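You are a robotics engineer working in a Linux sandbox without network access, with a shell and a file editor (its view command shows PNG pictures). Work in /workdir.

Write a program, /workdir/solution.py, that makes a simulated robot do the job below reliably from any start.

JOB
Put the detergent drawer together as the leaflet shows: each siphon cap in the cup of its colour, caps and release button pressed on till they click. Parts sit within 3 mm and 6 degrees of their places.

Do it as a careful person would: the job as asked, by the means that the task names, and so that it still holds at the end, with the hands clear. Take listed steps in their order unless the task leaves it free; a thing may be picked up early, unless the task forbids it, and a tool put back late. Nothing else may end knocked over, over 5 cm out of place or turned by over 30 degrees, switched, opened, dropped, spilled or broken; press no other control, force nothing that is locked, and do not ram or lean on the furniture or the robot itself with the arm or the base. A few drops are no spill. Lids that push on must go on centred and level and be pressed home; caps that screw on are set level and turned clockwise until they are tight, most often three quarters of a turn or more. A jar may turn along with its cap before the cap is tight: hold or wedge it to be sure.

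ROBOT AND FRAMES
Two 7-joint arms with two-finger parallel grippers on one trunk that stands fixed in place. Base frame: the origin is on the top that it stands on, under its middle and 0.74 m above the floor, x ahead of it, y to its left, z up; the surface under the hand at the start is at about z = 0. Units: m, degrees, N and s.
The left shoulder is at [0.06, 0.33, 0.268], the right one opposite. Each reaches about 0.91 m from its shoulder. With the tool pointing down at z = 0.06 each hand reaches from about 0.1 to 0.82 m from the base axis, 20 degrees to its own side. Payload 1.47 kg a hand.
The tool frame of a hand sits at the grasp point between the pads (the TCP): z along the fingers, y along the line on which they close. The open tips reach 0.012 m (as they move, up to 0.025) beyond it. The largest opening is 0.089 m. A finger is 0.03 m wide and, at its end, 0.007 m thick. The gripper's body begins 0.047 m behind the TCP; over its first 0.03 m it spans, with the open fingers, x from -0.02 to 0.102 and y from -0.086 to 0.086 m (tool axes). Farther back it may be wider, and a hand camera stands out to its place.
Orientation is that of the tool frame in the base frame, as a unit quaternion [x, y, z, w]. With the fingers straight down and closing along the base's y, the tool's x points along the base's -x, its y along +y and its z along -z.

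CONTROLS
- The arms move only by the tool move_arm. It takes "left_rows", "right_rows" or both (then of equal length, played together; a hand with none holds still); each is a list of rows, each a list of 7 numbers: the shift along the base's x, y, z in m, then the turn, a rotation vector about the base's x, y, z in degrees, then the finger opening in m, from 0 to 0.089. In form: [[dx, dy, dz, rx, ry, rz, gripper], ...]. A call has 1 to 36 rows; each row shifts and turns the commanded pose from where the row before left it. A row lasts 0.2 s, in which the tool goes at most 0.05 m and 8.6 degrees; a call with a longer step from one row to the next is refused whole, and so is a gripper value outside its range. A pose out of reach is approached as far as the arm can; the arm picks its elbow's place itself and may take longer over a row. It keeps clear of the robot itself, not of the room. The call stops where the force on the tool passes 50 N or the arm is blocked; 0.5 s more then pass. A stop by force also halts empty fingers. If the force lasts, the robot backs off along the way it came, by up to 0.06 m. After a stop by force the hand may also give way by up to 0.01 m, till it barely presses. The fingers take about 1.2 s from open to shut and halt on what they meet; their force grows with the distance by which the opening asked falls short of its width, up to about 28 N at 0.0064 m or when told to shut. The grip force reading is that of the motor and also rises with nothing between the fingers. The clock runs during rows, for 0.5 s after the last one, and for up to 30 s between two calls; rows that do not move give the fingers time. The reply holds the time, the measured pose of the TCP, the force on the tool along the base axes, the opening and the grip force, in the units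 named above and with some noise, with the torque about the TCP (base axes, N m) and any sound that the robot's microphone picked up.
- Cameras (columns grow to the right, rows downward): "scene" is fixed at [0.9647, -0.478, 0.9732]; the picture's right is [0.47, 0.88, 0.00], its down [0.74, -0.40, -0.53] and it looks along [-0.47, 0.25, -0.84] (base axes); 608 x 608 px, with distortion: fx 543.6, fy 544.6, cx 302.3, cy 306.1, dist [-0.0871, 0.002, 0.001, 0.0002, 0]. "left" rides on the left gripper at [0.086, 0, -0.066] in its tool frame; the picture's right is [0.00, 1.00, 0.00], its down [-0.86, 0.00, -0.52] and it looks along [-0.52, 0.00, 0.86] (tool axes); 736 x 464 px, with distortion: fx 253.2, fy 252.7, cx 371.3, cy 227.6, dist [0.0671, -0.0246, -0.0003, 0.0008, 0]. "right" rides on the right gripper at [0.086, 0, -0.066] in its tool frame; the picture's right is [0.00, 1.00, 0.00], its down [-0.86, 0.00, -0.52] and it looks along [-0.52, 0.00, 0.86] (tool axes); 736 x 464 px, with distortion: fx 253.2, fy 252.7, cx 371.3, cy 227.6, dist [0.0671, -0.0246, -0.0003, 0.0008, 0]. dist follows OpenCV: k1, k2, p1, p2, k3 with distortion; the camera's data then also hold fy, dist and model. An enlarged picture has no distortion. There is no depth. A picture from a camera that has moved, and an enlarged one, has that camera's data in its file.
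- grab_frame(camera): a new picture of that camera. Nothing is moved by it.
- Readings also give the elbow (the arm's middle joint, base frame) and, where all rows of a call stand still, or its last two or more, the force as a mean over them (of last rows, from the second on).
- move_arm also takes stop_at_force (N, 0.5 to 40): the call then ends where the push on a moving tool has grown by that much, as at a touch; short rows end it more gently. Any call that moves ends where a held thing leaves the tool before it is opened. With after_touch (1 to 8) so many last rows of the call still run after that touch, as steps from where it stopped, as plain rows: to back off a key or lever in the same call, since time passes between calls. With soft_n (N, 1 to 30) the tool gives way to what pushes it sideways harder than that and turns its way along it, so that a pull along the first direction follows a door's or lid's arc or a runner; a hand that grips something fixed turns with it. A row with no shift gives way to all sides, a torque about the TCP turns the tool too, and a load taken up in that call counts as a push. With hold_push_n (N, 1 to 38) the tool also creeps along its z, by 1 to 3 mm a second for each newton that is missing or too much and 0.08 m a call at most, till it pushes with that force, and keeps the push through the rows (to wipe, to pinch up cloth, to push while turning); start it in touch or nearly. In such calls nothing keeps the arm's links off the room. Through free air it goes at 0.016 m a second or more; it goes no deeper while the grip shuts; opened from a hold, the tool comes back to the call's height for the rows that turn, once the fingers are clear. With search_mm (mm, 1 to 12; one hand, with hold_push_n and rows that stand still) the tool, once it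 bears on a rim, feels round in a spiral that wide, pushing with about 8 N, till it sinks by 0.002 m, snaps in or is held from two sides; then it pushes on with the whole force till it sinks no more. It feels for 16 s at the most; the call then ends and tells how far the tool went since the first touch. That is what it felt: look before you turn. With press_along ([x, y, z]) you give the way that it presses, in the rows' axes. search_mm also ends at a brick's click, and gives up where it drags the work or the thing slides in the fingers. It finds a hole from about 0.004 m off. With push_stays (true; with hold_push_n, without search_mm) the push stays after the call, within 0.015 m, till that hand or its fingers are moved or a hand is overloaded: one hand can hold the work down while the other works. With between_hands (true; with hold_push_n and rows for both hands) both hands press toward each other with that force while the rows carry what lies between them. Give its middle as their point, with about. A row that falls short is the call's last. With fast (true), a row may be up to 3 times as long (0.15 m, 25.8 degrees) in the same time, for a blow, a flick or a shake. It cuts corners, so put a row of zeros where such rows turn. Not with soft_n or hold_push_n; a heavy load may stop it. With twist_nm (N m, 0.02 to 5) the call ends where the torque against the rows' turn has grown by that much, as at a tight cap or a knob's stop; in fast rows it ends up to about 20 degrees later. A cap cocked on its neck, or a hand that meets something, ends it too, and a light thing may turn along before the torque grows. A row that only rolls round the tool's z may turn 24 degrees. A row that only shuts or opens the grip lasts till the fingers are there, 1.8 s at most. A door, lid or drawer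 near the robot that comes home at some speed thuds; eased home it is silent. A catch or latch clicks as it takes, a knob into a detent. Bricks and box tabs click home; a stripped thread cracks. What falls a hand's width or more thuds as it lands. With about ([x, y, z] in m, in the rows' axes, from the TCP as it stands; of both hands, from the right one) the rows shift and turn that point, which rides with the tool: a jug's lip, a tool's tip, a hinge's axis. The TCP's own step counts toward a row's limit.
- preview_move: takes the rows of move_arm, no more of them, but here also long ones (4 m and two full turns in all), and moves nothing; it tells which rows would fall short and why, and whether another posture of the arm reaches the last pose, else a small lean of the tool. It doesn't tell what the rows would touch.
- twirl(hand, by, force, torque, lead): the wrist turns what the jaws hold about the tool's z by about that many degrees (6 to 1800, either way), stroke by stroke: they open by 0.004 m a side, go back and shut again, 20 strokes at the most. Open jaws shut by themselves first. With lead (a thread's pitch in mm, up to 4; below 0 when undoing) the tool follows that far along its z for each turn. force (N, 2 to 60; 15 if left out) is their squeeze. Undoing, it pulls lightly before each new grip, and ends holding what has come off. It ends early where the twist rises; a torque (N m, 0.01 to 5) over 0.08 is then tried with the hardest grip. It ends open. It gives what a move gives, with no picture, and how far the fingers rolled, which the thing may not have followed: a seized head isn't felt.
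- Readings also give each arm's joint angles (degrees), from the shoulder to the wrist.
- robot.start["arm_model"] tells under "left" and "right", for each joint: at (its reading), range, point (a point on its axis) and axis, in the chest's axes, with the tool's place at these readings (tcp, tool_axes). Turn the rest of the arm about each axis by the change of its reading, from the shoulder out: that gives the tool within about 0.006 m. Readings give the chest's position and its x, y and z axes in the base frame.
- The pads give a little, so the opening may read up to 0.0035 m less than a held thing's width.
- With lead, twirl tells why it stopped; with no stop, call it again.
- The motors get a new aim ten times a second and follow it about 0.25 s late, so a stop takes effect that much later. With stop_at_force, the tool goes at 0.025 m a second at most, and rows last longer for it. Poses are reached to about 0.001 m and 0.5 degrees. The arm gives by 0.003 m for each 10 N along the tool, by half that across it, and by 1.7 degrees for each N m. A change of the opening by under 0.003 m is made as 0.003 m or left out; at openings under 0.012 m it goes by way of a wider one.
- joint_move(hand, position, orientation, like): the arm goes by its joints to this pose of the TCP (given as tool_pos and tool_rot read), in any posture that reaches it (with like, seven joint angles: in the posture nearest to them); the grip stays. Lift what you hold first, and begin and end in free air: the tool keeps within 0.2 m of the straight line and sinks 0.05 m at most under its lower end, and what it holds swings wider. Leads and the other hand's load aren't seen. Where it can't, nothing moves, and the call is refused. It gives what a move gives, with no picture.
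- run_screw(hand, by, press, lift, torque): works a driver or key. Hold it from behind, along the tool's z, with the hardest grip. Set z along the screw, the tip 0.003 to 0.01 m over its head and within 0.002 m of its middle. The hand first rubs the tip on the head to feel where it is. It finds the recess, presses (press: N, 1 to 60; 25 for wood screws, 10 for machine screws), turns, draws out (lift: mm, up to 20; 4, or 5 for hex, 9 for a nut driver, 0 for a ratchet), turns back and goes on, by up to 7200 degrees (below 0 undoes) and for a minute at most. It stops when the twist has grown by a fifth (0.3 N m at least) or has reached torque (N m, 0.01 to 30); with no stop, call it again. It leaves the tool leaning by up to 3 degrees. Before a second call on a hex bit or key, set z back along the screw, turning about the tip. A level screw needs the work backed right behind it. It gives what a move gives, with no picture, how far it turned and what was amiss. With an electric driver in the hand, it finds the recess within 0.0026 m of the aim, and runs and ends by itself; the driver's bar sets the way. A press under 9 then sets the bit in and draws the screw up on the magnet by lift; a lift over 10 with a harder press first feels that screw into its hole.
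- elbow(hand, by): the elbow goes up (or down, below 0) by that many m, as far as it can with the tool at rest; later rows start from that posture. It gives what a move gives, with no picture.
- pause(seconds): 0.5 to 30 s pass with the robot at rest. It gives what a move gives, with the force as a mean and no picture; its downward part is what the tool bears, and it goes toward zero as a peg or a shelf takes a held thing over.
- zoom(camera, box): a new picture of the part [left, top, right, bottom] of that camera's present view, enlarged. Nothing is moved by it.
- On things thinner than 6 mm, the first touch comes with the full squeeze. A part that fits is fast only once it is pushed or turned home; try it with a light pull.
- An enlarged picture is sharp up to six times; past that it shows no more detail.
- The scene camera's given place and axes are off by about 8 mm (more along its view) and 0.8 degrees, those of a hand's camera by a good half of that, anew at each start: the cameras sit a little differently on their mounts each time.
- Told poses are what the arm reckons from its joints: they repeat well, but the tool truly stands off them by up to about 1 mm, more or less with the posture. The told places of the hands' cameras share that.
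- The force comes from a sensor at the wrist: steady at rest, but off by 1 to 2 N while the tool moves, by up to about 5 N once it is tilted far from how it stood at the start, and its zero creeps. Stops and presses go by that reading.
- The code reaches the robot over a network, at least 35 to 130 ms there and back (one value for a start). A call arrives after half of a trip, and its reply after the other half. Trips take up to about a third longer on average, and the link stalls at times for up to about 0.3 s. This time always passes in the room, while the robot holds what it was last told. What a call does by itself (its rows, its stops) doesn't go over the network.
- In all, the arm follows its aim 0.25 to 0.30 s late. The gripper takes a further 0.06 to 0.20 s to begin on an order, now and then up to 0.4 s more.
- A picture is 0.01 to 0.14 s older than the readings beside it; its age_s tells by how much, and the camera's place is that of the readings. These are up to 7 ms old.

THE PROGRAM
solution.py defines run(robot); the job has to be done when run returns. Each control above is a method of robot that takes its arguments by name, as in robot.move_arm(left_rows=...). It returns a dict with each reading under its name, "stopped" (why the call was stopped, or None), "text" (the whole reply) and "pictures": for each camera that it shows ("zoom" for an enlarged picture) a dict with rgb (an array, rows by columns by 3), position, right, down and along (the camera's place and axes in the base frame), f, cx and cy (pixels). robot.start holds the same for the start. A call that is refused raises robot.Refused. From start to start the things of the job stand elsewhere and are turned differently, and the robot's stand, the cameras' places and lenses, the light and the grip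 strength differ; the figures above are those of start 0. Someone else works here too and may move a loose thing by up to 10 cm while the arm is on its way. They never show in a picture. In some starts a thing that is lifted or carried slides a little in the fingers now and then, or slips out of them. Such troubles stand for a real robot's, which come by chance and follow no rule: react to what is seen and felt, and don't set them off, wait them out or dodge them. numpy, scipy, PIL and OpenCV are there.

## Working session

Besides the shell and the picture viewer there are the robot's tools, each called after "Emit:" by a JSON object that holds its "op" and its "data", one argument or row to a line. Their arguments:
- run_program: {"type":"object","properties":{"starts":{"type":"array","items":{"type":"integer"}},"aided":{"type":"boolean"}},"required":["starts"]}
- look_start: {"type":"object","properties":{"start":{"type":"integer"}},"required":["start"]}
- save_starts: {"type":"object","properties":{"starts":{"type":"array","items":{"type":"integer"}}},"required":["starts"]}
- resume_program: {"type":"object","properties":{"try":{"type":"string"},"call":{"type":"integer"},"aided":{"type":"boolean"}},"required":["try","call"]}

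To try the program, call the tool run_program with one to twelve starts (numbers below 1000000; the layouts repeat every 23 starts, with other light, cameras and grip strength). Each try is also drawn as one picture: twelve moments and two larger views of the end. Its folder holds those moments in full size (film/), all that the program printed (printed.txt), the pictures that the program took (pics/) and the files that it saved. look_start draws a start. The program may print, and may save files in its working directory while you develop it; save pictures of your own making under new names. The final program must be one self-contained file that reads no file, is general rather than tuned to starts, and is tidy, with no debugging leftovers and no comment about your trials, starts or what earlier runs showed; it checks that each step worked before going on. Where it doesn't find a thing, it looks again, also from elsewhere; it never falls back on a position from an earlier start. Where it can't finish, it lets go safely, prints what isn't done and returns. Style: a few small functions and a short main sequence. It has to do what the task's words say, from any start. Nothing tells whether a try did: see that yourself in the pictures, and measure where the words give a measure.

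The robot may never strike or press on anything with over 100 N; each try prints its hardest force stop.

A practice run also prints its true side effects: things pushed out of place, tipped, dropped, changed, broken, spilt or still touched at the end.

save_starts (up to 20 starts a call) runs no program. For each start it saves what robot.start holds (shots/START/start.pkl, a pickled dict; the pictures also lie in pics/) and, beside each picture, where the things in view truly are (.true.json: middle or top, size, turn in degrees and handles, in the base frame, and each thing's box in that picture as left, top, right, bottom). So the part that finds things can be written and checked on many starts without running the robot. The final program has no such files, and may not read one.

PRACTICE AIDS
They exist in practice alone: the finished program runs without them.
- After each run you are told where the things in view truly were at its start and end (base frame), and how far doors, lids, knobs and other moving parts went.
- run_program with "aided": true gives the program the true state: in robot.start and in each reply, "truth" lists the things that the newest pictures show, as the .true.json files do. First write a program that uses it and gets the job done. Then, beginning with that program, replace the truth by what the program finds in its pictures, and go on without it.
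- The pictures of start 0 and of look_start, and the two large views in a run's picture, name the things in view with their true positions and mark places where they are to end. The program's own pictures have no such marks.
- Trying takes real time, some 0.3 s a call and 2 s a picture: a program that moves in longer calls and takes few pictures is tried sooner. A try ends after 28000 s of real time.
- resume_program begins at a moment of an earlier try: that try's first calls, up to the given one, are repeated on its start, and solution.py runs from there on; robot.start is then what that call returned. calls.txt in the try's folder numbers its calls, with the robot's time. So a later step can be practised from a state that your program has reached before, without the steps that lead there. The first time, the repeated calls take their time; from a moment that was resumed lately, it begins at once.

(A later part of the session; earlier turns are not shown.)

```bash
cd /workdir && W=185 tmp/lg 028_start145 758 781 | grep -v "FACE" | cut -c1-185 | awk '{k=substr($0,1,32); if(k!=p)print; p=k}'; echo; W=185 tmp/lg 028_start155 738 800 | grep -v "FACE\|IDENT" | awk '{k=substr($0,1,26); if(k!=p)print; p=k}'
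```

```text
[758 1433 4031] fit front q0.74 e227 c[522.5 519.5 28.6] yaw94.1 z[0.0, -0.01, 1.0] d[-0.2 0.1 -0.1] r[0.2 0.2 -0.] ERR[-0.5 1.5 -0.4] yaw94.0 tilt0
[759 1436 4038] mv l n10 d[-0.3 0.4 -39.5] r[-0. 0. -0.1] o88.0 saf=5 -> p [525.5 489.2 47.6] F [-3.1 0.4 0.1] w88.9 g0.0 
[760 1438 4042] mv l n1 d[0. 0. 0.] o0.0 -> p [525.5 489.1 47.6] F [-3.2 -0.1 0.9] w80.1 g27.2 
[761 1440 4049] mv l n8 d[0. 0. 103.3] o0.0 -> p [525.3 488.5 150.6] F [-3.3 0.7 -1.4] w80.1 g27.0 
[762 1440 4051] fit front q0.90 e365 c[523.5 519.5 131.6] yaw94.0 z[0.0, -0.01, 1.0] d[0.1 0.7 -0.2] r[0.4 -0.1 0.4] ERR[-0.5 1.5 -0.4] yaw94.0 tilt0
[762 1440 4051] fit front q0.95 e400 c[523.1 519.6 130.8] yaw94.0 z[0.0, -0.01, 1.0] d[-0.3 0.7 -1.1] r[0.2 0.1 0.4] ERR[-0.9 1.6 -1.2] yaw94.0 tilt0
[762 1440 4051] fit front q0.93 e382 c[523. 519.6 130.7] yaw94.0 z[0.0, -0.01, 1.0] d[-0.5 0.7 -1.2] r[0.1 0. 0.4] ERR[-1. 1.6 -1.3] yaw94.0 tilt0
[762 1440 4051] grasp w 80.0 cost 9.0 onward 1.8 lean 45.0
[762 1440 4051] SET_DOWN
[763 1446 4073] joint_move l dq2.4 q[-33 30 25 75 -18 91 65] -> p [585.2 508.4 236.9] F [-0.7 0.3 -1.3] w80.1 g27.0 
[764 1448 4077] joint_move l dq1.7 q[-55 54 34 60 -2 111 36] -> p [509.4 566.6 161.7] F [1.7 0.4 -1.3] w80.1 g27.7 
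[765 1448 4080] fit front q0.76 e239 c[499.5 550.9 132.5] yaw-69.5 z[0.49, 0.87, -0.0] d[-0.2 0.3 0.4] r[-0.4 -0.1 0.8] ERR[-0.5 0.9 -0.5] yaw-119.0 tilt91
[765 1448 4080] fit front q0.84 e309 c[499.9 551.3 132.7] yaw-169.2 z[0.52, 0.85, -0.01] d[0.3 0.7 0.6] r[-0.3 0.5 -1.4] ERR[-0.1 1.3 -0.3] yaw-119.0 tilt91
[765 1448 4080] fit front q0.78 e249 c[498.4 547.7 131.8] yaw171.2 z[0.51, 0.86, -0.0] d[-1.2 -2.8 -0.3] r[-0.2 0.3 -0.9] ERR[-1.6 -2.3 -1.2] yaw-119.0 tilt91
[766 1450 4086] mv l n7 d[-0.7 -1.1 -107.6] r[0.1 -0.6 1.5] o0.0 -> p [509.1 564.4 53.9] F [1.5 0.7 -1.2] w80.1 g27.3 
[767 1450 4088] fit front q0.87 e334 c[500. 548. 24.5] yaw52.2 z[0.48, 0.88, 0.02] d[-0.2 -0.7 -0.5] r[1.3 -0.9 1.2] ERR[0. -0. -0.5] yaw-75.0 tilt91
[767 1450 4088] fit front q0.79 e341 c[500.3 548. 21.4] yaw60.1 z[0.49, 0.86, 0.15] d[0.1 -0.7 -3.7] r[7.4 -4.3 0.5] ERR[0.3 -0. -3.6] yaw-75.0 tilt91
[768 1451 4092] mv l n1 d[0.8 2.3 -9.] r[-1. 0.8 -1.2] o0.0 -> p [509.6 568.1 44.9] F [1.5 0.7 -1.3] w80.1 g27.4 
[769 1453 4097] mv l n7 d[0. 0. -6.] o0.0 saf=2 -> p [509.6 567.3 42.3] F [1.5 0.5 0.2] w80.1 g26.7 stopped in row 6 (left hand): force by as much as was asked; the commanded pose now l
[770 1455 4103] mv l n6 d[0. 0. 70.1] o0.0 -> p [509.7 567.1 112.8] F [1.2 0.8 -1.4] w80.1 g27.3 
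[770 1455 4103] MESSED
[770 1455 4104] RUMMAGE front [500. 550. 18.]
[771 1457 4112] joint_move l dq0.4 q[-40 32 16 90 0 81 26] -> p [522.2 544.6 127.6] F [1.2 0.4 -1.4] w80.1 g27.5 
[772 1460 4120] joint_move l dq0.3 q[-26 7 0 117 0 55 19] -> p [501. 548.3 173.8] F [-0.4 0.6 -1.7] w80.1 g27.1 
[774 1464 4136] joint_move l dq2.6 q[-24 7 -3 117 0 55 153] -> p [500.8 548.8 173.9] F [-0.7 0.9 -1.6] w80.1 g27.2 
[776 1469 4155] joint_move l dq1.3 q[-28 8 1 117 0 55 -71] -> p [501.4 548.4 173.5] F [-0.1 0.4 -1.5] w80.1 g28.2 
[777 1469 4172] UNEARTH [252, 253, 254] cpu15 front q0.01 e-152 c[681.1 530.8 39.5] yaw-1.1 z[0.44, 0.18, -0.88] ERR[176.1 -23.2 -100.5] yaw45.0 tilt45
[777 1469 4172] LOOK_ROUND front 0
[778 1486 4215] joint_move l dq0.8 q[-27 3 1 97 0 80 -71] -> p [500.6 548.5 329.5] F [-0.1 0.4 -1.4] w80.1 g27.8 
[780 1490 4232] joint_move l dq10.1 q[-22 3 -4 97 0 80 98] LIKE[-27. 3. 0. 97. 0. 80. 108.] -> p [501.4 548.5 329.1] F [-0.2 0.5 -1.1] w49.3 g1.5 heard: thud, thud / stopped (left hand)
[780 1490 4232] PRINT front: stopped (left hand): the held thing left the tool
[780 1490 4232] RECOVER
[781 1492 4236] mv l n1 d[0. 0. 0.] o57.3 -> p [501.2 548.3 329.1] F [0. 0.8 -0.7] w57.6 g0.2 heard: thud, thud

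[738 1377 3816] fit front q0.60 e117 c[260.9 161.1 14.4] yaw-118.7 z[0.46, 0.87, -0.19] d[1.2 2.1 -0.9] r[-0.5 0.2 -0.1] ERR[2.9 4.1 -1.6] yaw-118.0 tilt101
[739 1378 3818] mv r n1 d[0.7 1.3 -1.1] r[0. 0.1 -0.] o88.0 -> p [268.3 177.9 59.] F [-0.6 0.5 -0.2] w88.8 g0.1 
[740 1380 3822] mv r n7 d[0.4 -0.2 -24.4] r[0. 0.1 0.1] o88.0 saf=5 -> p [269.3 177.9 34.6] F [-0.5 0.5 -0.1] w88.8 g0.1 
[741 1382 3828] mv r n1 d[0. 0. 0.] o0.0 -> p [269.6 178.1 34.7] F [-0.7 0.5 0.] w80.0 g27.2 
[742 1384 3835] mv r n7 d[0. 0. 93.8] o0.0 -> p [269.6 177.4 128.4] F [-0.7 0.5 -1.2] w80.0 g27.3 
[743 1384 3837] fit front q0.77 e237 c[261.6 161.3 107.5] yaw-118.9 z[0.46, 0.86, -0.2] d[0.8 0.8 -0.8] r[-1. 0.2 -0.2] ERR[2.6 4.3 -2.5] yaw-119.0 tilt101
[743 1384 3837] grasp w 80.0 cost 8.0 onward 22.4 lean 11.0
[743 1384 3837] SET_DOWN
[744 1390 3857] joint_move r dq2.0 q[52 15 15 114 -8 55 -129] -> p [268.4 126.4 133.6] F [-0.4 0.9 -0.8] w80.0 g27.0 
[745 1391 3860] joint_move r dq3.2 q[61 8 4 125 -2 47 -114] -> p [264. 99.1 129.4] F [-0.6 0.5 -1.1] w80.0 g27.2 
[746 1391 3863] fit front q0.70 e174 c[250.8 100.1 104.4] yaw-146.4 z[1.0, -0.0, -0.01] d[0.2 0.1 -0.2] r[-0.3 0.5 -0.2] ERR[5.8 1.1 -1.6] yaw-10.0 tilt89
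[747 1393 3869] mv r n5 d[-1. -0.2 -79.3] r[0.3 -0.4 0.1] o0.0 -> p [264.6 99.8 52.7] F [-0.4 -0.8 7.6] w80.0 g27.2 
[748 1393 3871] fit front q0.72 e190 c[251.3 101. 28.7] yaw-177.4 z[1.0, 0.0, -0.08] d[0.2 -0. 0.6] r[-0.1 4.7 0.3] ERR[6.3 1. -2.3] yaw-176.0 tilt93
[749 1394 3876] mv r n1 d[-3.4 -1.1 -11.6] r[0.2 -4.7 -0.2] o0.0 -> p [262.5 101.1 52.9] F [-0.1 -4.7 27.2] w80.0 g27.4 
[750 1396 3883] mv r n7 d[0. 0. -6.] o0.0 saf=2 -> p [262.1 101.4 53.2] F [-1.3 0. 1.8] w80.0 g27.6 stopped in row 3 (right hand): force by as much as was asked; the commanded pose now 
[751 1397 3889] mv r n4 d[0. 0. 53.7] o0.0 -> p [262.4 100.9 106.9] F [-0.6 0.2 -1.1] w80.0 g27.6 
[751 1397 3890] PICK_UP
[751 1397 3890] APPROACH
[752 1402 3911] joint_move r dq4.6 q[72 24 -23 104 22 81 -144] -> p [289.1 62.6 129.9] F [-0.9 0.5 -1.3] w80.0 g26.8 
[753 1404 3916] joint_move r dq5.3 q[75 35 -33 95 45 96 -152] -> p [268.3 98.4 134.7] F [-0.6 0.3 -1.2] w80.0 g27.0 
[753 1404 3917] LOOK front
[754 1404 3920] rec front q0.43 e-61 c[257.1 84.4 29.2] yaw0.7 z[-0.0, 0.0, -1.0] ERR[18.1 -13.6 -104.8] yaw-180.0 tilt140
[754 1404 3920] fit front q0.22 e-279 c[252.1 100.9 13.2] yaw82.3 z[1.0, 0.0, 0.0] d[2.1 0.9 0.2] r[0. -0. 0.2] ERR[13.1 2.9 -120.8] yaw-180.0 tilt140
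[754 1404 3920] PRINT front: the front is not where it was
[754 1404 3920] RECOVER
[755 1407 3930] joint_move r dq6.4 q[73 -2 -6 111 0 71 -114] -> p [248.2 98.2 278.1] F [-1. 0.1 -1.2] w80.0 g26.8 
[756 1407 3934] rec front q0.39 e-127 c[233. 83.8 13.2] yaw172.0 z[0.84, -0.54, -0.0] ERR[4. -14.2 -243.8] yaw-179.0 tilt95
[757 1407 3940] rec front q0.39 e-123 c[233. 83.9 12.9] yaw-122.7 z[-0.84, 0.54, 0.0] ERR[4. -14.1 -244.1] yaw-179.0 tilt95
[758 1415 3960] joint_move r dq1.1 q[92 -36 10 138 -12 96 -117] -> p [77.2 -108.5 289.] F [-0.4 0.3 -1.2] w80.0 g26.7 
[759 1416 3966] joint_move r dq0.8 q[130 -47 20 145 12 100 -128] -> p [-106.2 -274.8 262.4] F [-0.4 0.6 -0.8] w80.0 g27.1 
[760 1416 3969] rec front q0.45 e-28 c[-17.7 -233.9 13.] yaw92.6 z[-0.1, 1.0, 0.0] ERR[82.3 64.1 -233.] yaw-40.0 tilt104
[761 1420 3979] joint_move r dq1.0 q[64 -59 -23 148 -20 88 -128] -> p [260.5 -227.2 278.4] F [-0.7 0.6 -0.8] w80.0 g26.0 
[762 1420 3983] rec front q0.61 e80 c[349.9 -235.8 12.9] yaw15.7 z[-1.0, -0.0, -0.0] ERR[108.9 -7.8 -244.1] yaw-178.0 tilt95
[762 1420 3983] LOOK_ROUND front 0
[763 1424 3991] joint_move r dq0.6 q[67 -2 0 102 0 80 -114] -> p [247.4 100. 330.] F [-0.5 0.4 -0.8] w80.0 g27.0 
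[765 1429 4005] joint_move r dq6.5 q[60 -2 6 103 0 79 66] -> p [247.2 99.1 329.6] F [-0.7 0.3 -1.] w80.0 g27.0 
[768 1429 4013] rec front q0.39 e-108 c[223.1 93.5 28.9] yaw-37.1 z[-0.0, 0.0, -1.0] ERR[-44.9 -5.5 -279.1] yaw3.0 tilt95
[769 1429 4018] rec front q0.39 e-125 c[229. 89.6 13.] yaw-78.7 z[0.81, -0.58, 0.0] ERR[-39. -9.4 -296.] yaw3.0 tilt95
[770 1437 4039] joint_move r dq0.6 q[85 -30 5 130 -1 99 38] -> p [65.6 -86.9 305.6] F [-0.2 0.7 -0.7] w80.0 g26.9 
[771 1439 4043] joint_move r dq1.8 q[98 -52 14 145 16 103 4] -> p [-54.4 -207.1 283.2] F [-0.4 0.6 -0.8] w80.0 g27.2 
[772 1440 4047] joint_move r dq2.1 q[122 -50 25 146 15 102 1] -> p [-102.7 -278.8 262.1] F [-0.3 0.6 -1.] w80.0 g26.4 
[773 1440 4051] rec front nothing
[774 1443 4059] joint_move r dq1.9 q[82 -46 2 143 1 90 37] -> p [81.4 -110.8 288.5] F [-0.6 0.5 -0.9] w80.0 g27.4 
[775 1445 4067] joint_move r dq2.9 q[42 -40 -22 140 -14 77 73] -> p [349. -260. 277.7] F [-0.5 0.5 -0.7] w80.0 g27.6 
[776 1445 4070] rec front q0.34 e-168 c[229.8 -255.3 13.] yaw156.2 z[0.71, -0.71, -0.0] ERR[-132.2 18.7 -244.] yaw-45.0 tilt95
[777 1445 4075] rec front q0.28 e-240 c[272.2 -212.6 13.] yaw128.9 z[0.71, -0.71, -0.0] ERR[-90.8 61.4 -244.] yaw-45.0 tilt95
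[778 1445 4080] rec front nothing
[778 1445 4080] LOOK_ROUND front 1
[779 1452 4091] joint_move r dq2.2 q[64 -2 2 103 0 79 66] -> p [249.5 97.1 329.9] F [-0.5 0.4 -1.] w80.0 g27.5 
[781 1456 4104] joint_move r dq3.7 q[60 -2 6 103 0 79 156] -> p [247.9 98.5 329.6] F [-0.3 0.2 -0.7] w80.0 g27.1 
[784 1459 4120] joint_move r dq6.6 q[60 -2 7 111 0 71 66] -> p [248. 98.3 277.7] F [-0.3 0.5 -0.7] w80.0 g27.4 
[785 1459 4124] rec front q0.48 e-16 c[184.3 170.6 29.] yaw179.9 z[0.0, -0.0, 1.0] ERR[-84.7 72.6 -228.] yaw3.0 tilt95
[786 1463 4136] joint_move r dq7.4 q[62 -6 7 116 1 70 -21] -> p [216.4 86.1 278.] F [-0.3 0.6 -0.8] w80.0 g27.5 
[787 1463 4139] rec front q0.42 e-91 c[235.1 86.2 13.1] yaw-117.4 z[-0.84, 0.54, -0.0] ERR[18.1 -19.8 -243.9] yaw92.0 tilt95
[788 1469 4158] joint_move r dq2.8 q[102 -44 -6 138 1 94 -42] -> p [28.2 -110.2 313.6] F [-0.4 0.6 -1.] w80.0 g27.1 
[789 1471 4162] joint_move r dq2.7 q[129 -59 -9 153 4 102 -54] -> p [-27.2 -234.7 262.6] F [-0.3 0.6 -0.9] w80.0 g27.1 
[790 1471 4165] rec front nothing
[791 1476 4181] joint_move r dq0.4 q[-17 -40 24 140 15 78 88] -> p [347.2 -259. 278.] F [-0.3 0.4 -0.8] w80.0 g27.1 
[792 1476 4185] rec front q0.61 e84 c[358.9 -170.6 12.6] yaw89.3 z[0.0, -1.0, -0.01] ERR[11.9 108.4 -244.4] yaw-87.0 tilt95
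[793 1480 4196] joint_move r dq0.7 q[51 -49 29 143 22 83 68] -> p [51.8 -56.8 277.9] F [-0.3 0.4 -0.8] w80.0 g27.5 
[794 1480 4200] rec front nothing
[795 1484 4210] joint_move r dq4.1 q[104 -11 -10 127 18 54 -6] -> p [-18. 123.5 262.] F [-0.2 0.2 -0.8] w80.0 g26.7 
[796 1484 4214] rec front q0.40 e-89 c[-164.8 209.6 13.1] yaw-94.0 z[0.71, -0.7, 0.0] ERR[-141.8 63.6 -232.9] yaw140.0 tilt104
[797 1490 4235] joint_move r dq2.2 q[89 -40 -2 131 3 62 -15] -> p [70.7 43.1 410.7] F [-0.5 0.6 -0.6] w80.0 g26.9 
[798 1491 4239] joint_move r dq10.1 q[96 -58 0 144 4 66 -22] LIKE[106. -67. -0. 151. 4. 69. -28.] -> p [17. -33.8 385.7] F [0. 0.3 0.4] w59.6 g1.3 heard: thud / stops so far: 1, the har
[798 1491 4239] LOOK_ROUND front 2
[799 1494 4247] joint_move r dq1.3 q[91 -33 -16 129 -9 83 -146] -> p [171.2 -30.6 330.6] F [-0.4 0.2 0.1] w0.0 g22.9 stops so far: 1, the hardest at 51 N
[800 1497 4252] mv r n1 d[0. 0. 0.] o89.0 -> p [171.1 -30.5 330.7] F [-0.4 0.4 -0.1] w88.4 g0.0 stops so far: 1, the hardest at 51 N
```

```bash
cd /workdir && python3 tmp/show.py 028_start138 131,133,134,135
```

```text
(no output)
```

View /workdir/tmp/v.png

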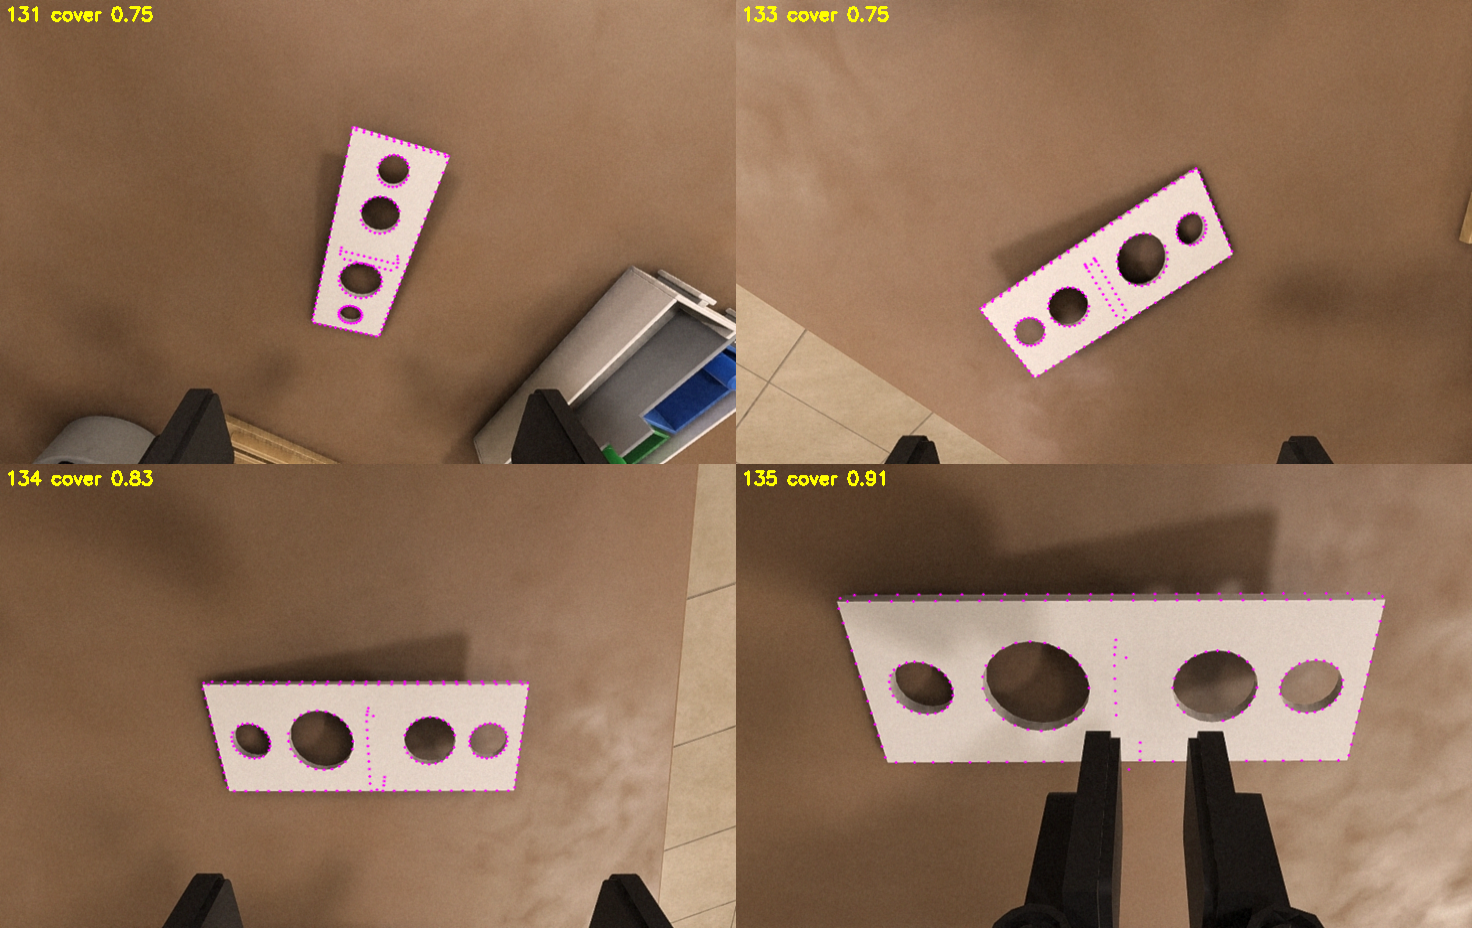

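```bash
cd /workdir && wc src/*.py && cat src/a_base.py
```

```text
   338   2375  16099 src/a_base.py
   338   2384  18127 src/b_robot.py
   396   3115  23790 src/c_vision.py
   320   2056  17502 src/d_scene.py
   232   1574  13141 src/e_plan.py
   256   1067   9640 src/f_job.py
   142   1135  10349 src/tail.py
  2022  13706 108648 total
"""Puts the detergent drawer together as its leaflet shows. Lengths are in mm, angles in degrees.

Each part is found by fitting a model of its edges to the hand camera's pictures. A grasp is planned that suits
both where the part lies and where it belongs, with a set-down between if need be. The part is lined up in the
hand against the drawer, lowered by feel, and checked by sight.
"""
import contextlib
import itertools
import time
from collections import namedtuple

import cv2
import numpy as np
from scipy.optimize import least_squares
from scipy.spatial import ConvexHull
from scipy.spatial.transform import Rotation

# ---------------------------------------------------------------- geometry

X, Y, Z = np.eye(3)
CORNERS = np.array(list(itertools.product((-1, 1), repeat=3)))
inv = np.linalg.inv
chance = np.random.default_rng(0)


class Setback(Exception):
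    """A step did not work."""


class NoWay(Setback):
    """The arm finds no way to a posture."""


class OutOfReach(Setback):
    """The working arm does not reach a part where it lies."""


def persist(step, tries=3):
    """Does a step again after a setback, till the tries are used up."""
    for _ in range(tries - 1):
        try:
            return step()
        except Setback as setback:
            print(setback)
    return step()


def norm(v):
    return np.sqrt((v * v).sum(-1))


def unit(v):
    return v / np.maximum(norm(v), 1e-9)[..., None]


def pose(place=(0, 0, 0), turn=(0, 0, 0)):
    """4 x 4 matrices from places and rotation vectors."""
    place, turn = np.broadcast_arrays(np.asarray(place, float), np.asarray(turn, float))
    T = np.zeros(place.shape[:-1] + (4, 4))
    T[..., :3, :3] = Rotation.from_rotvec(np.radians(turn).reshape(-1, 3)).as_matrix().reshape(place.shape + (3,))
    T[..., :3, 3], T[..., 3, 3] = place, 1
    return T


def spins(step, axis=Z):
    return pose(turn=np.arange(0, 360, step)[:, None] * axis)


def raised(T, height):
    return pose(np.multiply.outer(height, Z)) @ T


def carry(T, points):
    return np.atleast_2d(points) @ T[..., :3, :3].swapaxes(-1, -2) + T[..., None, :3, 3]


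def difference(A, B):
    """The shift and the turn, in the base's axes, that take pose A to pose B."""
    R = B[..., :3, :3] @ A[..., :3, :3].swapaxes(-1, -2)
    turn = np.degrees(Rotation.from_matrix(R.reshape(-1, 3, 3)).as_rotvec()).reshape(R.shape[:-1])
    return B[..., :3, 3] - A[..., :3, 3], turn


def moved(T, shift, turn, about):
    """Pose T turned about a point and shifted, in the base's axes."""
    return pose(about + shift, turn) @ pose(-about) @ T


def as_boxes(rows):
    """Rows of (x0, x1, y0, y1, z0, z1) as rows of (middle, half size)."""
    ends = np.array([row[:6] for row in rows], float).reshape(-1, 3, 2)
    return np.stack([ends.mean(2), np.ptp(ends, axis=2) / 2], 1)


def corners(boxes):
    return (boxes[:, :1] + boxes[:, 1:] * CORNERS).reshape(-1, 3)


def bounds(points):
    return as_boxes([np.c_[points.min(0), points.max(0)].ravel()])


def lowest(T, boxes):
    return carry(T, corners(boxes))[..., 2].min(-1)


def box_gap(boxes, T, others):
    """How far the boxes, placed by each pose T, stay from the other boxes at least."""
    own = T[:, :3, :3].swapaxes(1, 2)
    crossed = unit(np.cross(own[:, :, None], np.eye(3)).reshape(-1, 9, 3) + 1e-6)
    axes = np.concatenate([own, np.broadcast_to(np.eye(3), own.shape), crossed], 1).swapaxes(1, 2)
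    apart = abs((carry(T, boxes[:, 0]) @ axes)[:, :, None] - (others[:, 0] @ axes)[:, None])
    return (apart - (boxes[:, 1] @ abs(own @ axes))[:, :, None] - (others[:, 1] @ abs(axes))[:, None]).max(3).min((1, 2))


def ball_gap(points, radii, boxes):
    """How far each set of balls stays from the boxes."""
    return np.min([(norm(np.maximum(abs(points - middle) - half, 0)) - radii).min(-1) for middle, half in boxes], 0)


def hidden(points, eye, boxes):
    """Which points have one of the boxes between them and the eye."""
    slope = 1 / (eye - points + 1e-9)[:, None]
    middle, half = (boxes[:, 0] - points[:, None]) * slope, (boxes[:, 1] - .45) * abs(slope)
    enter, leave = (middle - half).max(2), (middle + half).min(2)
    return (enter < leave) & (leave > 0) & (enter < 1)


# ---------------------------------------------------------------- the things

def box_edges(boxes, bevels):
    """Points along the boxes' edges, as rows of (point, stretch of edge, normal, normal, radius, box number)."""
    for number, ((middle, half), bevel) in enumerate(zip(boxes, bevels)):
        for axis, i, j in itertools.product(range(3), (-1, 1), (-1, 1)):
            along, u, v = np.roll(np.eye(3), -axis, 0)
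            count = int(np.clip(half[axis] / 2, 1, 25))
            for t in (np.arange(count) + .5) / count * 2 - 1:
                point = middle + (half - bevel) * (t * along + i * u + j * v)
                beside = point + (bevel + .4 * np.array([[1, -1], [-1, 1], [1, 1]])) @ [i * u, j * v]
                if not (abs(beside[:, None] - boxes[:, 0]) < boxes[:, 1]).all(2).any():
                    yield [*point, *along * 2 * half / count, *i * u, *j * v, bevel, number]


def round_edges(x, y, outline):
    """The same for the rims and flanks of a turned shape, whose outline is a list of (radius, z)."""
    steps = unit(np.diff(outline, axis=0))
    for (radius, z), before, after in zip(outline[1:], steps, steps[1:]):
        if before[0] * after[1] > before[1] * after[0]:
            for out in spins(15)[:, :3, 0]:
                yield [*[x, y, z] + radius * out, *np.cross(Z, out) * radius / 3, *before[1] * out - before[0] * Z,
                       *after[1] * out - after[0] * Z, 0, -1]
    for (radius, low), (upper, high) in zip(outline, outline[1:]):
        if radius == upper:
            for z, i, j in itertools.product(np.arange(low + 1.5, high, 3), (-1, 1), (-1, 1)):
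                yield [x, y, z, *3 * Z, *i * X, *j * Y, radius, -2]


class Thing:
    """A shape of bevelled boxes and turned pieces.

    T is its pose when last seen, and its riders move with it. A thing that is astray may lie in any way.
    """

    def __init__(self, name, colour, boxes=(), rounds=(), symmetry=360):
        self.name, self.colour = name, colour
        self.T, self.known, self.astray, self.riders = None, False, False, []
        self.twins = spins(symmetry)
        shafts = [(x, y, r, low, top) for x, y, outline in rounds
                  for (r, low), (upper, _), (_, top) in zip(outline, outline[1:], outline[2:]) if r == upper and top > low]
        self.boxes, self.cores = (as_boxes([*boxes, *[(x - k * r, x + k * r, y - k * r, y + k * r, low, top)
                                                      for x, y, r, low, top in shafts]]) for k in (1, .7))
        self.solids = [corners(box[None]) for box in self.boxes[:len(boxes)]]
        self.solids += [np.vstack([r * spins(30)[:, :3, 0] + [x, y, z] for z in (low, high)]) for x, y, r, low, high in shafts]
        self.edges = np.array([*box_edges(self.boxes[:len(boxes)], [box[6] for box in boxes]),
                               *[row for shape in rounds for row in round_edges(*shape)]])
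        self.outer = bounds(corners(self.boxes))
        self.middle, self.radius = self.outer[0, 0], norm(self.outer[0, 1])
        self.weight = np.average(self.boxes[:, 0], 0, self.boxes[:, 1].prod(1))
        self.rests = self.stable_rests()

    def stable_rests(self):
        """The different poses in which the thing can stay on a table, upright first."""
        planes = ConvexHull(corners(self.boxes)).equations
        rests = []
        for *down, offset in sorted(planes.tolist(), key=lambda plane: (round(plane[2], 3), plane[0])):
            rest = pose(-offset * Z, np.degrees(Rotation.align_vectors([-Z], [down])[0].as_rotvec()))
            height = carry(rest, self.weight)[0, 2]
            foot = self.weight + height * (np.array(down) + .13 * spins(45)[:, :3, 0] @ rest[:3, :3])
            known = any((self.twins[:, :3, :3] @ down @ -other[2, :3]).max() > .999 for other in rests)
            if (foot @ planes[:, :3].T + planes[:, 3]).max() < .01 and not known:
                rests.append(rest)
        return rests

    def centre(self, T=None):
        return carry(self.T if T is None else T, self.middle)[..., 0, :]

    def seen_at(self, T):
        for rider in self.riders:
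            rider.T = T @ inv(self.T) @ rider.T
        self.T, self.known = T, True

    def twin(self, T, near):
        """Of the poses that are the same as T by symmetry, the one most like near."""
        options = T @ self.twins
        return options[(options[:, :3, :3] * near[:3, :3]).sum((1, 2)).argmax()]

    def flips(self, T):
        """Pose T, and the thing turned end for end in that place."""
        return T @ pose(self.middle, [0 * Z, 180 * X, 180 * Y, 180 * Z][:4 if len(self.twins) == 1 else 2]) @ pose(-self.middle)

    def apart(self, A, B):
        """How far the thing's corners lie apart in two poses."""
        return norm(carry(A - self.twin(B, A), corners(self.outer))).max()

    def edges_facing(self, eyes, rows=slice(None)):
        """For eyes in the thing's frame: its edge points, their normals, which are outline, and which face the eye."""
        points, tangents, first, second = self.edges[rows, :12].reshape(-1, 4, 3).swapaxes(0, 1)
        radius, number = self.edges[rows, 12:].T
        rays = unit(points - eyes)
        facing = (first * rays).sum(-1), (second * rays).sum(-1)
        outline = facing[0] * facing[1] < 0
        across = unit(np.cross(tangents, rays))
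        across *= np.sign((across * (first + second)).sum(-1))[..., None]
        normals = np.where(outline[..., None], across, unit(first + second))
        return points + radius[:, None] * normals, normals, outline, outline | (np.maximum(*facing) < -.1) & (number > -2) & (radius < 2)

    def edges_seen(self, T, eye):
        """At pose T: the edge points that show from the eye, their tangents and normals, and which are outline."""
        eye = carry(inv(T), eye)[0]
        points, normals, outline, shown = self.edges_facing(eye)
        shown &= ~(hidden(points + .2 * normals, eye, self.cores) & (self.edges[:, 13:] != np.arange(len(self.cores)))).any(1)
        return carry(T, points[shown]), self.edges[shown, 3:6] @ T[:3, :3].T, normals[shown] @ T[:3, :3].T, outline[shown]


class Part(Thing):
    """A thing to be fitted.

    seat is its place in the frame of its host, entry how high over the seat it first meets the host, and drop how
    high over the seat it may be let go. Each handle is a closing axis, a box by which the part can be held, and a cost.
    """

    def __init__(self, name, colour, host, seat, entry, drop, handles, clicks=False, **shape):
        super().__init__(name, colour, **shape)
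        self.host, self.seat, self.entry, self.drop, self.handles, self.clicks = host, seat, entry, drop, handles, clicks
        self.stands = list(self.rests)

    def home(self):
        return self.host.T @ self.seat

    def falls(self):
        """The ways in which the part stays balanced or topples when let go at a tilt, as poses from first to last."""
        for frame in pose(turn=[0 * Z, 90 * Z, 90 * Y]):
            turns = pose(turn=np.arange(-180, 540)[:, None] * X) @ frame @ pose(-self.weight)
            heights = -lowest(turns, self.boxes)
            rolled = pose(np.c_[0 * heights, -np.radians(heights.cumsum()), heights]) @ turns
            crests = np.flatnonzero(np.diff(np.sign(np.diff(heights))) < 0) + 1
            for start in range(180, 540, 15):
                before, after = crests[crests <= start].max(), crests[crests > start].min()
                end = before + heights[before:after].argmin()
                if end == start or before + 8 < start < after - 8:
                    yield rolled[np.linspace(start, end, 6).astype(int)]


def tray(x, y, height, floor):
    return [(-x, 3 - x, -y, y, 0, height, .5), (x - 3, x, -y, y, 0, height, .5), (3 - x, x - 3, -y, 3 - y, 0, height, .5),
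            (3 - x, x - 3, y - 3, y, 0, height, .5), (3 - x, x - 3, 3 - y, y - 3, 0, floor, .5)]


def post(radius, low, high):
    return [(radius, low), (radius, high - 1), (radius - 1, high)]


def make_drawer():
    boxes = tray(100, 60, 46, 4) + [(x - 1.5, x + 1.5, 9, 57, 4, 16, .5) for x in (54, -6, -90)]
    for s in (-1, 1):
        boxes += [(91 * end, 97 * end, 2.4 * s, 5.4 * s, 4, 46, .5) for end in (-1, 1)]
        boxes += [(40 + 2.4 * s, 40 + 5.4 * s, -57, -51, 4, 46, .5), (40 + 2.4 * s, 40 + 5.4 * s, -51, -8, 4, 14, .5),
                  (-104, -100, 36 * s - 3, 36 * s + 3, 0, 42, .5), (-107, -104, 36 * s - 7, 36 * s + 7, 0, 42, .5)]
    drawer = Thing('drawer', 'white', boxes, [(76, 31, post(9, 4, 26) + post(4, 26, 38) + [(0, 38)])])
    del drawer.rests[1:]
    return drawer


def make_block():
    rails = [(-60, 60, y + 2.4 * s, y + 9 * s, 8, 20, .5) for y in (-22, 22) for s in (-1, 1)]
    return Thing('block', 'table', [(-75, 75, -36, 36, 0, 8, .5), *rails], symmetry=180)


def make_plate(name, colour, drawer, seat, x, height, tab, top):
    boxes = [(-x, x, -2, 2, 0, height, .5), (-tab, tab, -2, 2, height, top, .5)]
    handles = [(0, boxes[1], 0), (1, (-tab, tab, -2, 2, 0, top), 4), (2, (-tab, tab, -2, 2, 0, top), 3)] + [(0, boxes[0], 2)] * (x < 40)
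    part = Part(name, colour, drawer, seat, 42, 12, handles, boxes=boxes, symmetry=180)
    part.rests.insert(0, pose(8 * Z))
    return part


def make_cup(name, colour, drawer, seat, x, stem):
    handles = [(0, (s * x, s * (x - 3), -16, 16, 14, 32), 0) for s in (-1, 1)] + [(1, (stem - 4, stem + 4, -4, 4, 8, 25), 0)]
    handles += [(axis, (-x, x, -26.5, 26.5, 0, 32), 1) for axis in (0, 1)]
    shape = dict(boxes=tray(x, 26.5, 32, 3), rounds=[(stem, 0, post(4, 3, 26) + [(0, 26)])])
    return Part(name, colour, drawer, seat, 56, 9, handles, **shape)


def make_cap(name, colour, host, seat, radius, length, entry):
    outline = [(4.3, 3), (4.3, .9), (5.2, 0), (radius, 0), (radius, length - 1.5), (radius - 1.5, length), (0, length)]
    handles = [(1, (-4, 4, -radius, radius, length - 20, length - 1.5), 0), (1, (-4, 4, -radius, radius, 0, 20), 3),
               (2, (-6, 6, -6, 6, 0, length), 4)]
    return Part(name, colour, host, seat, entry, 9, handles, clicks=True, rounds=[(0, 0, outline)], symmetry=1)


def make_cover(drawer):
    boxes = [(-70, 70, -26.5, 26.5, 0, 4, 0), (1, 7, -18, 18, 4, 18, 1.3)]
    holes = [(x, 0, [(r + 1, 4), (r, 4), (r, 3)]) for x, r in ((-54, 8.7), (-22, 14.8), (28, 11.8), (55, 8.7))]
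    handles = [(0, boxes[1], 0), (1, boxes[1], 3)] + [(1, (x - 20, x + 20, -26.5, 26.5, 0, 4), 3) for x in (-50, 0, 50)]
    return Part('cover', 'white', drawer, pose([-18, 29.5, 36]), 24, 6, handles, boxes=boxes, rounds=holes)


def make_front(drawer):
    boxes = [(-12, 0, -70, 70, 0, 58, 2.5), (-19, -12, -40, 40, 42, 50, 1)]
    for y in (-36, 36):
        boxes += [(0, 7, y + 3.6 * s, y + 10.4 * s, 0, 42, 0) for s in (-1, 1)] + [(0, 7, y - 10.4, y + 10.4, 42, 45, 0)]
    handles = [(0, (-19, 0, -16, 16, 42, 50), 0)] + [(0, (-12, 0, y - 16, y + 16, 40, 56), 0) for y in (-52, 0, 52)]
    handles += [(1, boxes[1], 2), (2, (-10, -2, -16, 16, 0, 58), 2)] + [(1, (0, 7, y - 10.4, y + 10.4, 15, 45), 2) for y in (-36, 36)]
    return Part('front', 'white', drawer, pose([-107.4, 0, .5]), 46, 8, handles, boxes=boxes)


def make_parts(drawer):
    """The parts in the leaflet's order."""
    blue = make_cup('blue cup', 'blue', drawer, pose([-48, 29.5, 4]), 40, -24)
    green = make_cup('green cup', 'green', drawer, pose([24, 29.5, 4]), 28, 13)
    return [make_plate('divider', 'white', drawer, pose([0, 0, 4]), 96.5, 42, 16, 56),
            make_plate('flap', 'orange', drawer, pose([40, -29.5, 4], 90 * Z), 27, 38, 12, 54),
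            blue, green,
            make_cap('blue cap', 'blue', blue, pose([-24, 0, 4]), 8, 44, 22),
            make_cap('green cap', 'green', green, pose([13, 0, 4]), 8, 44, 22),
            make_cover(drawer),
            make_cap('button', 'red', drawer, pose([76, 31, 26]), 9, 26, 13),
            make_front(drawer)]
```

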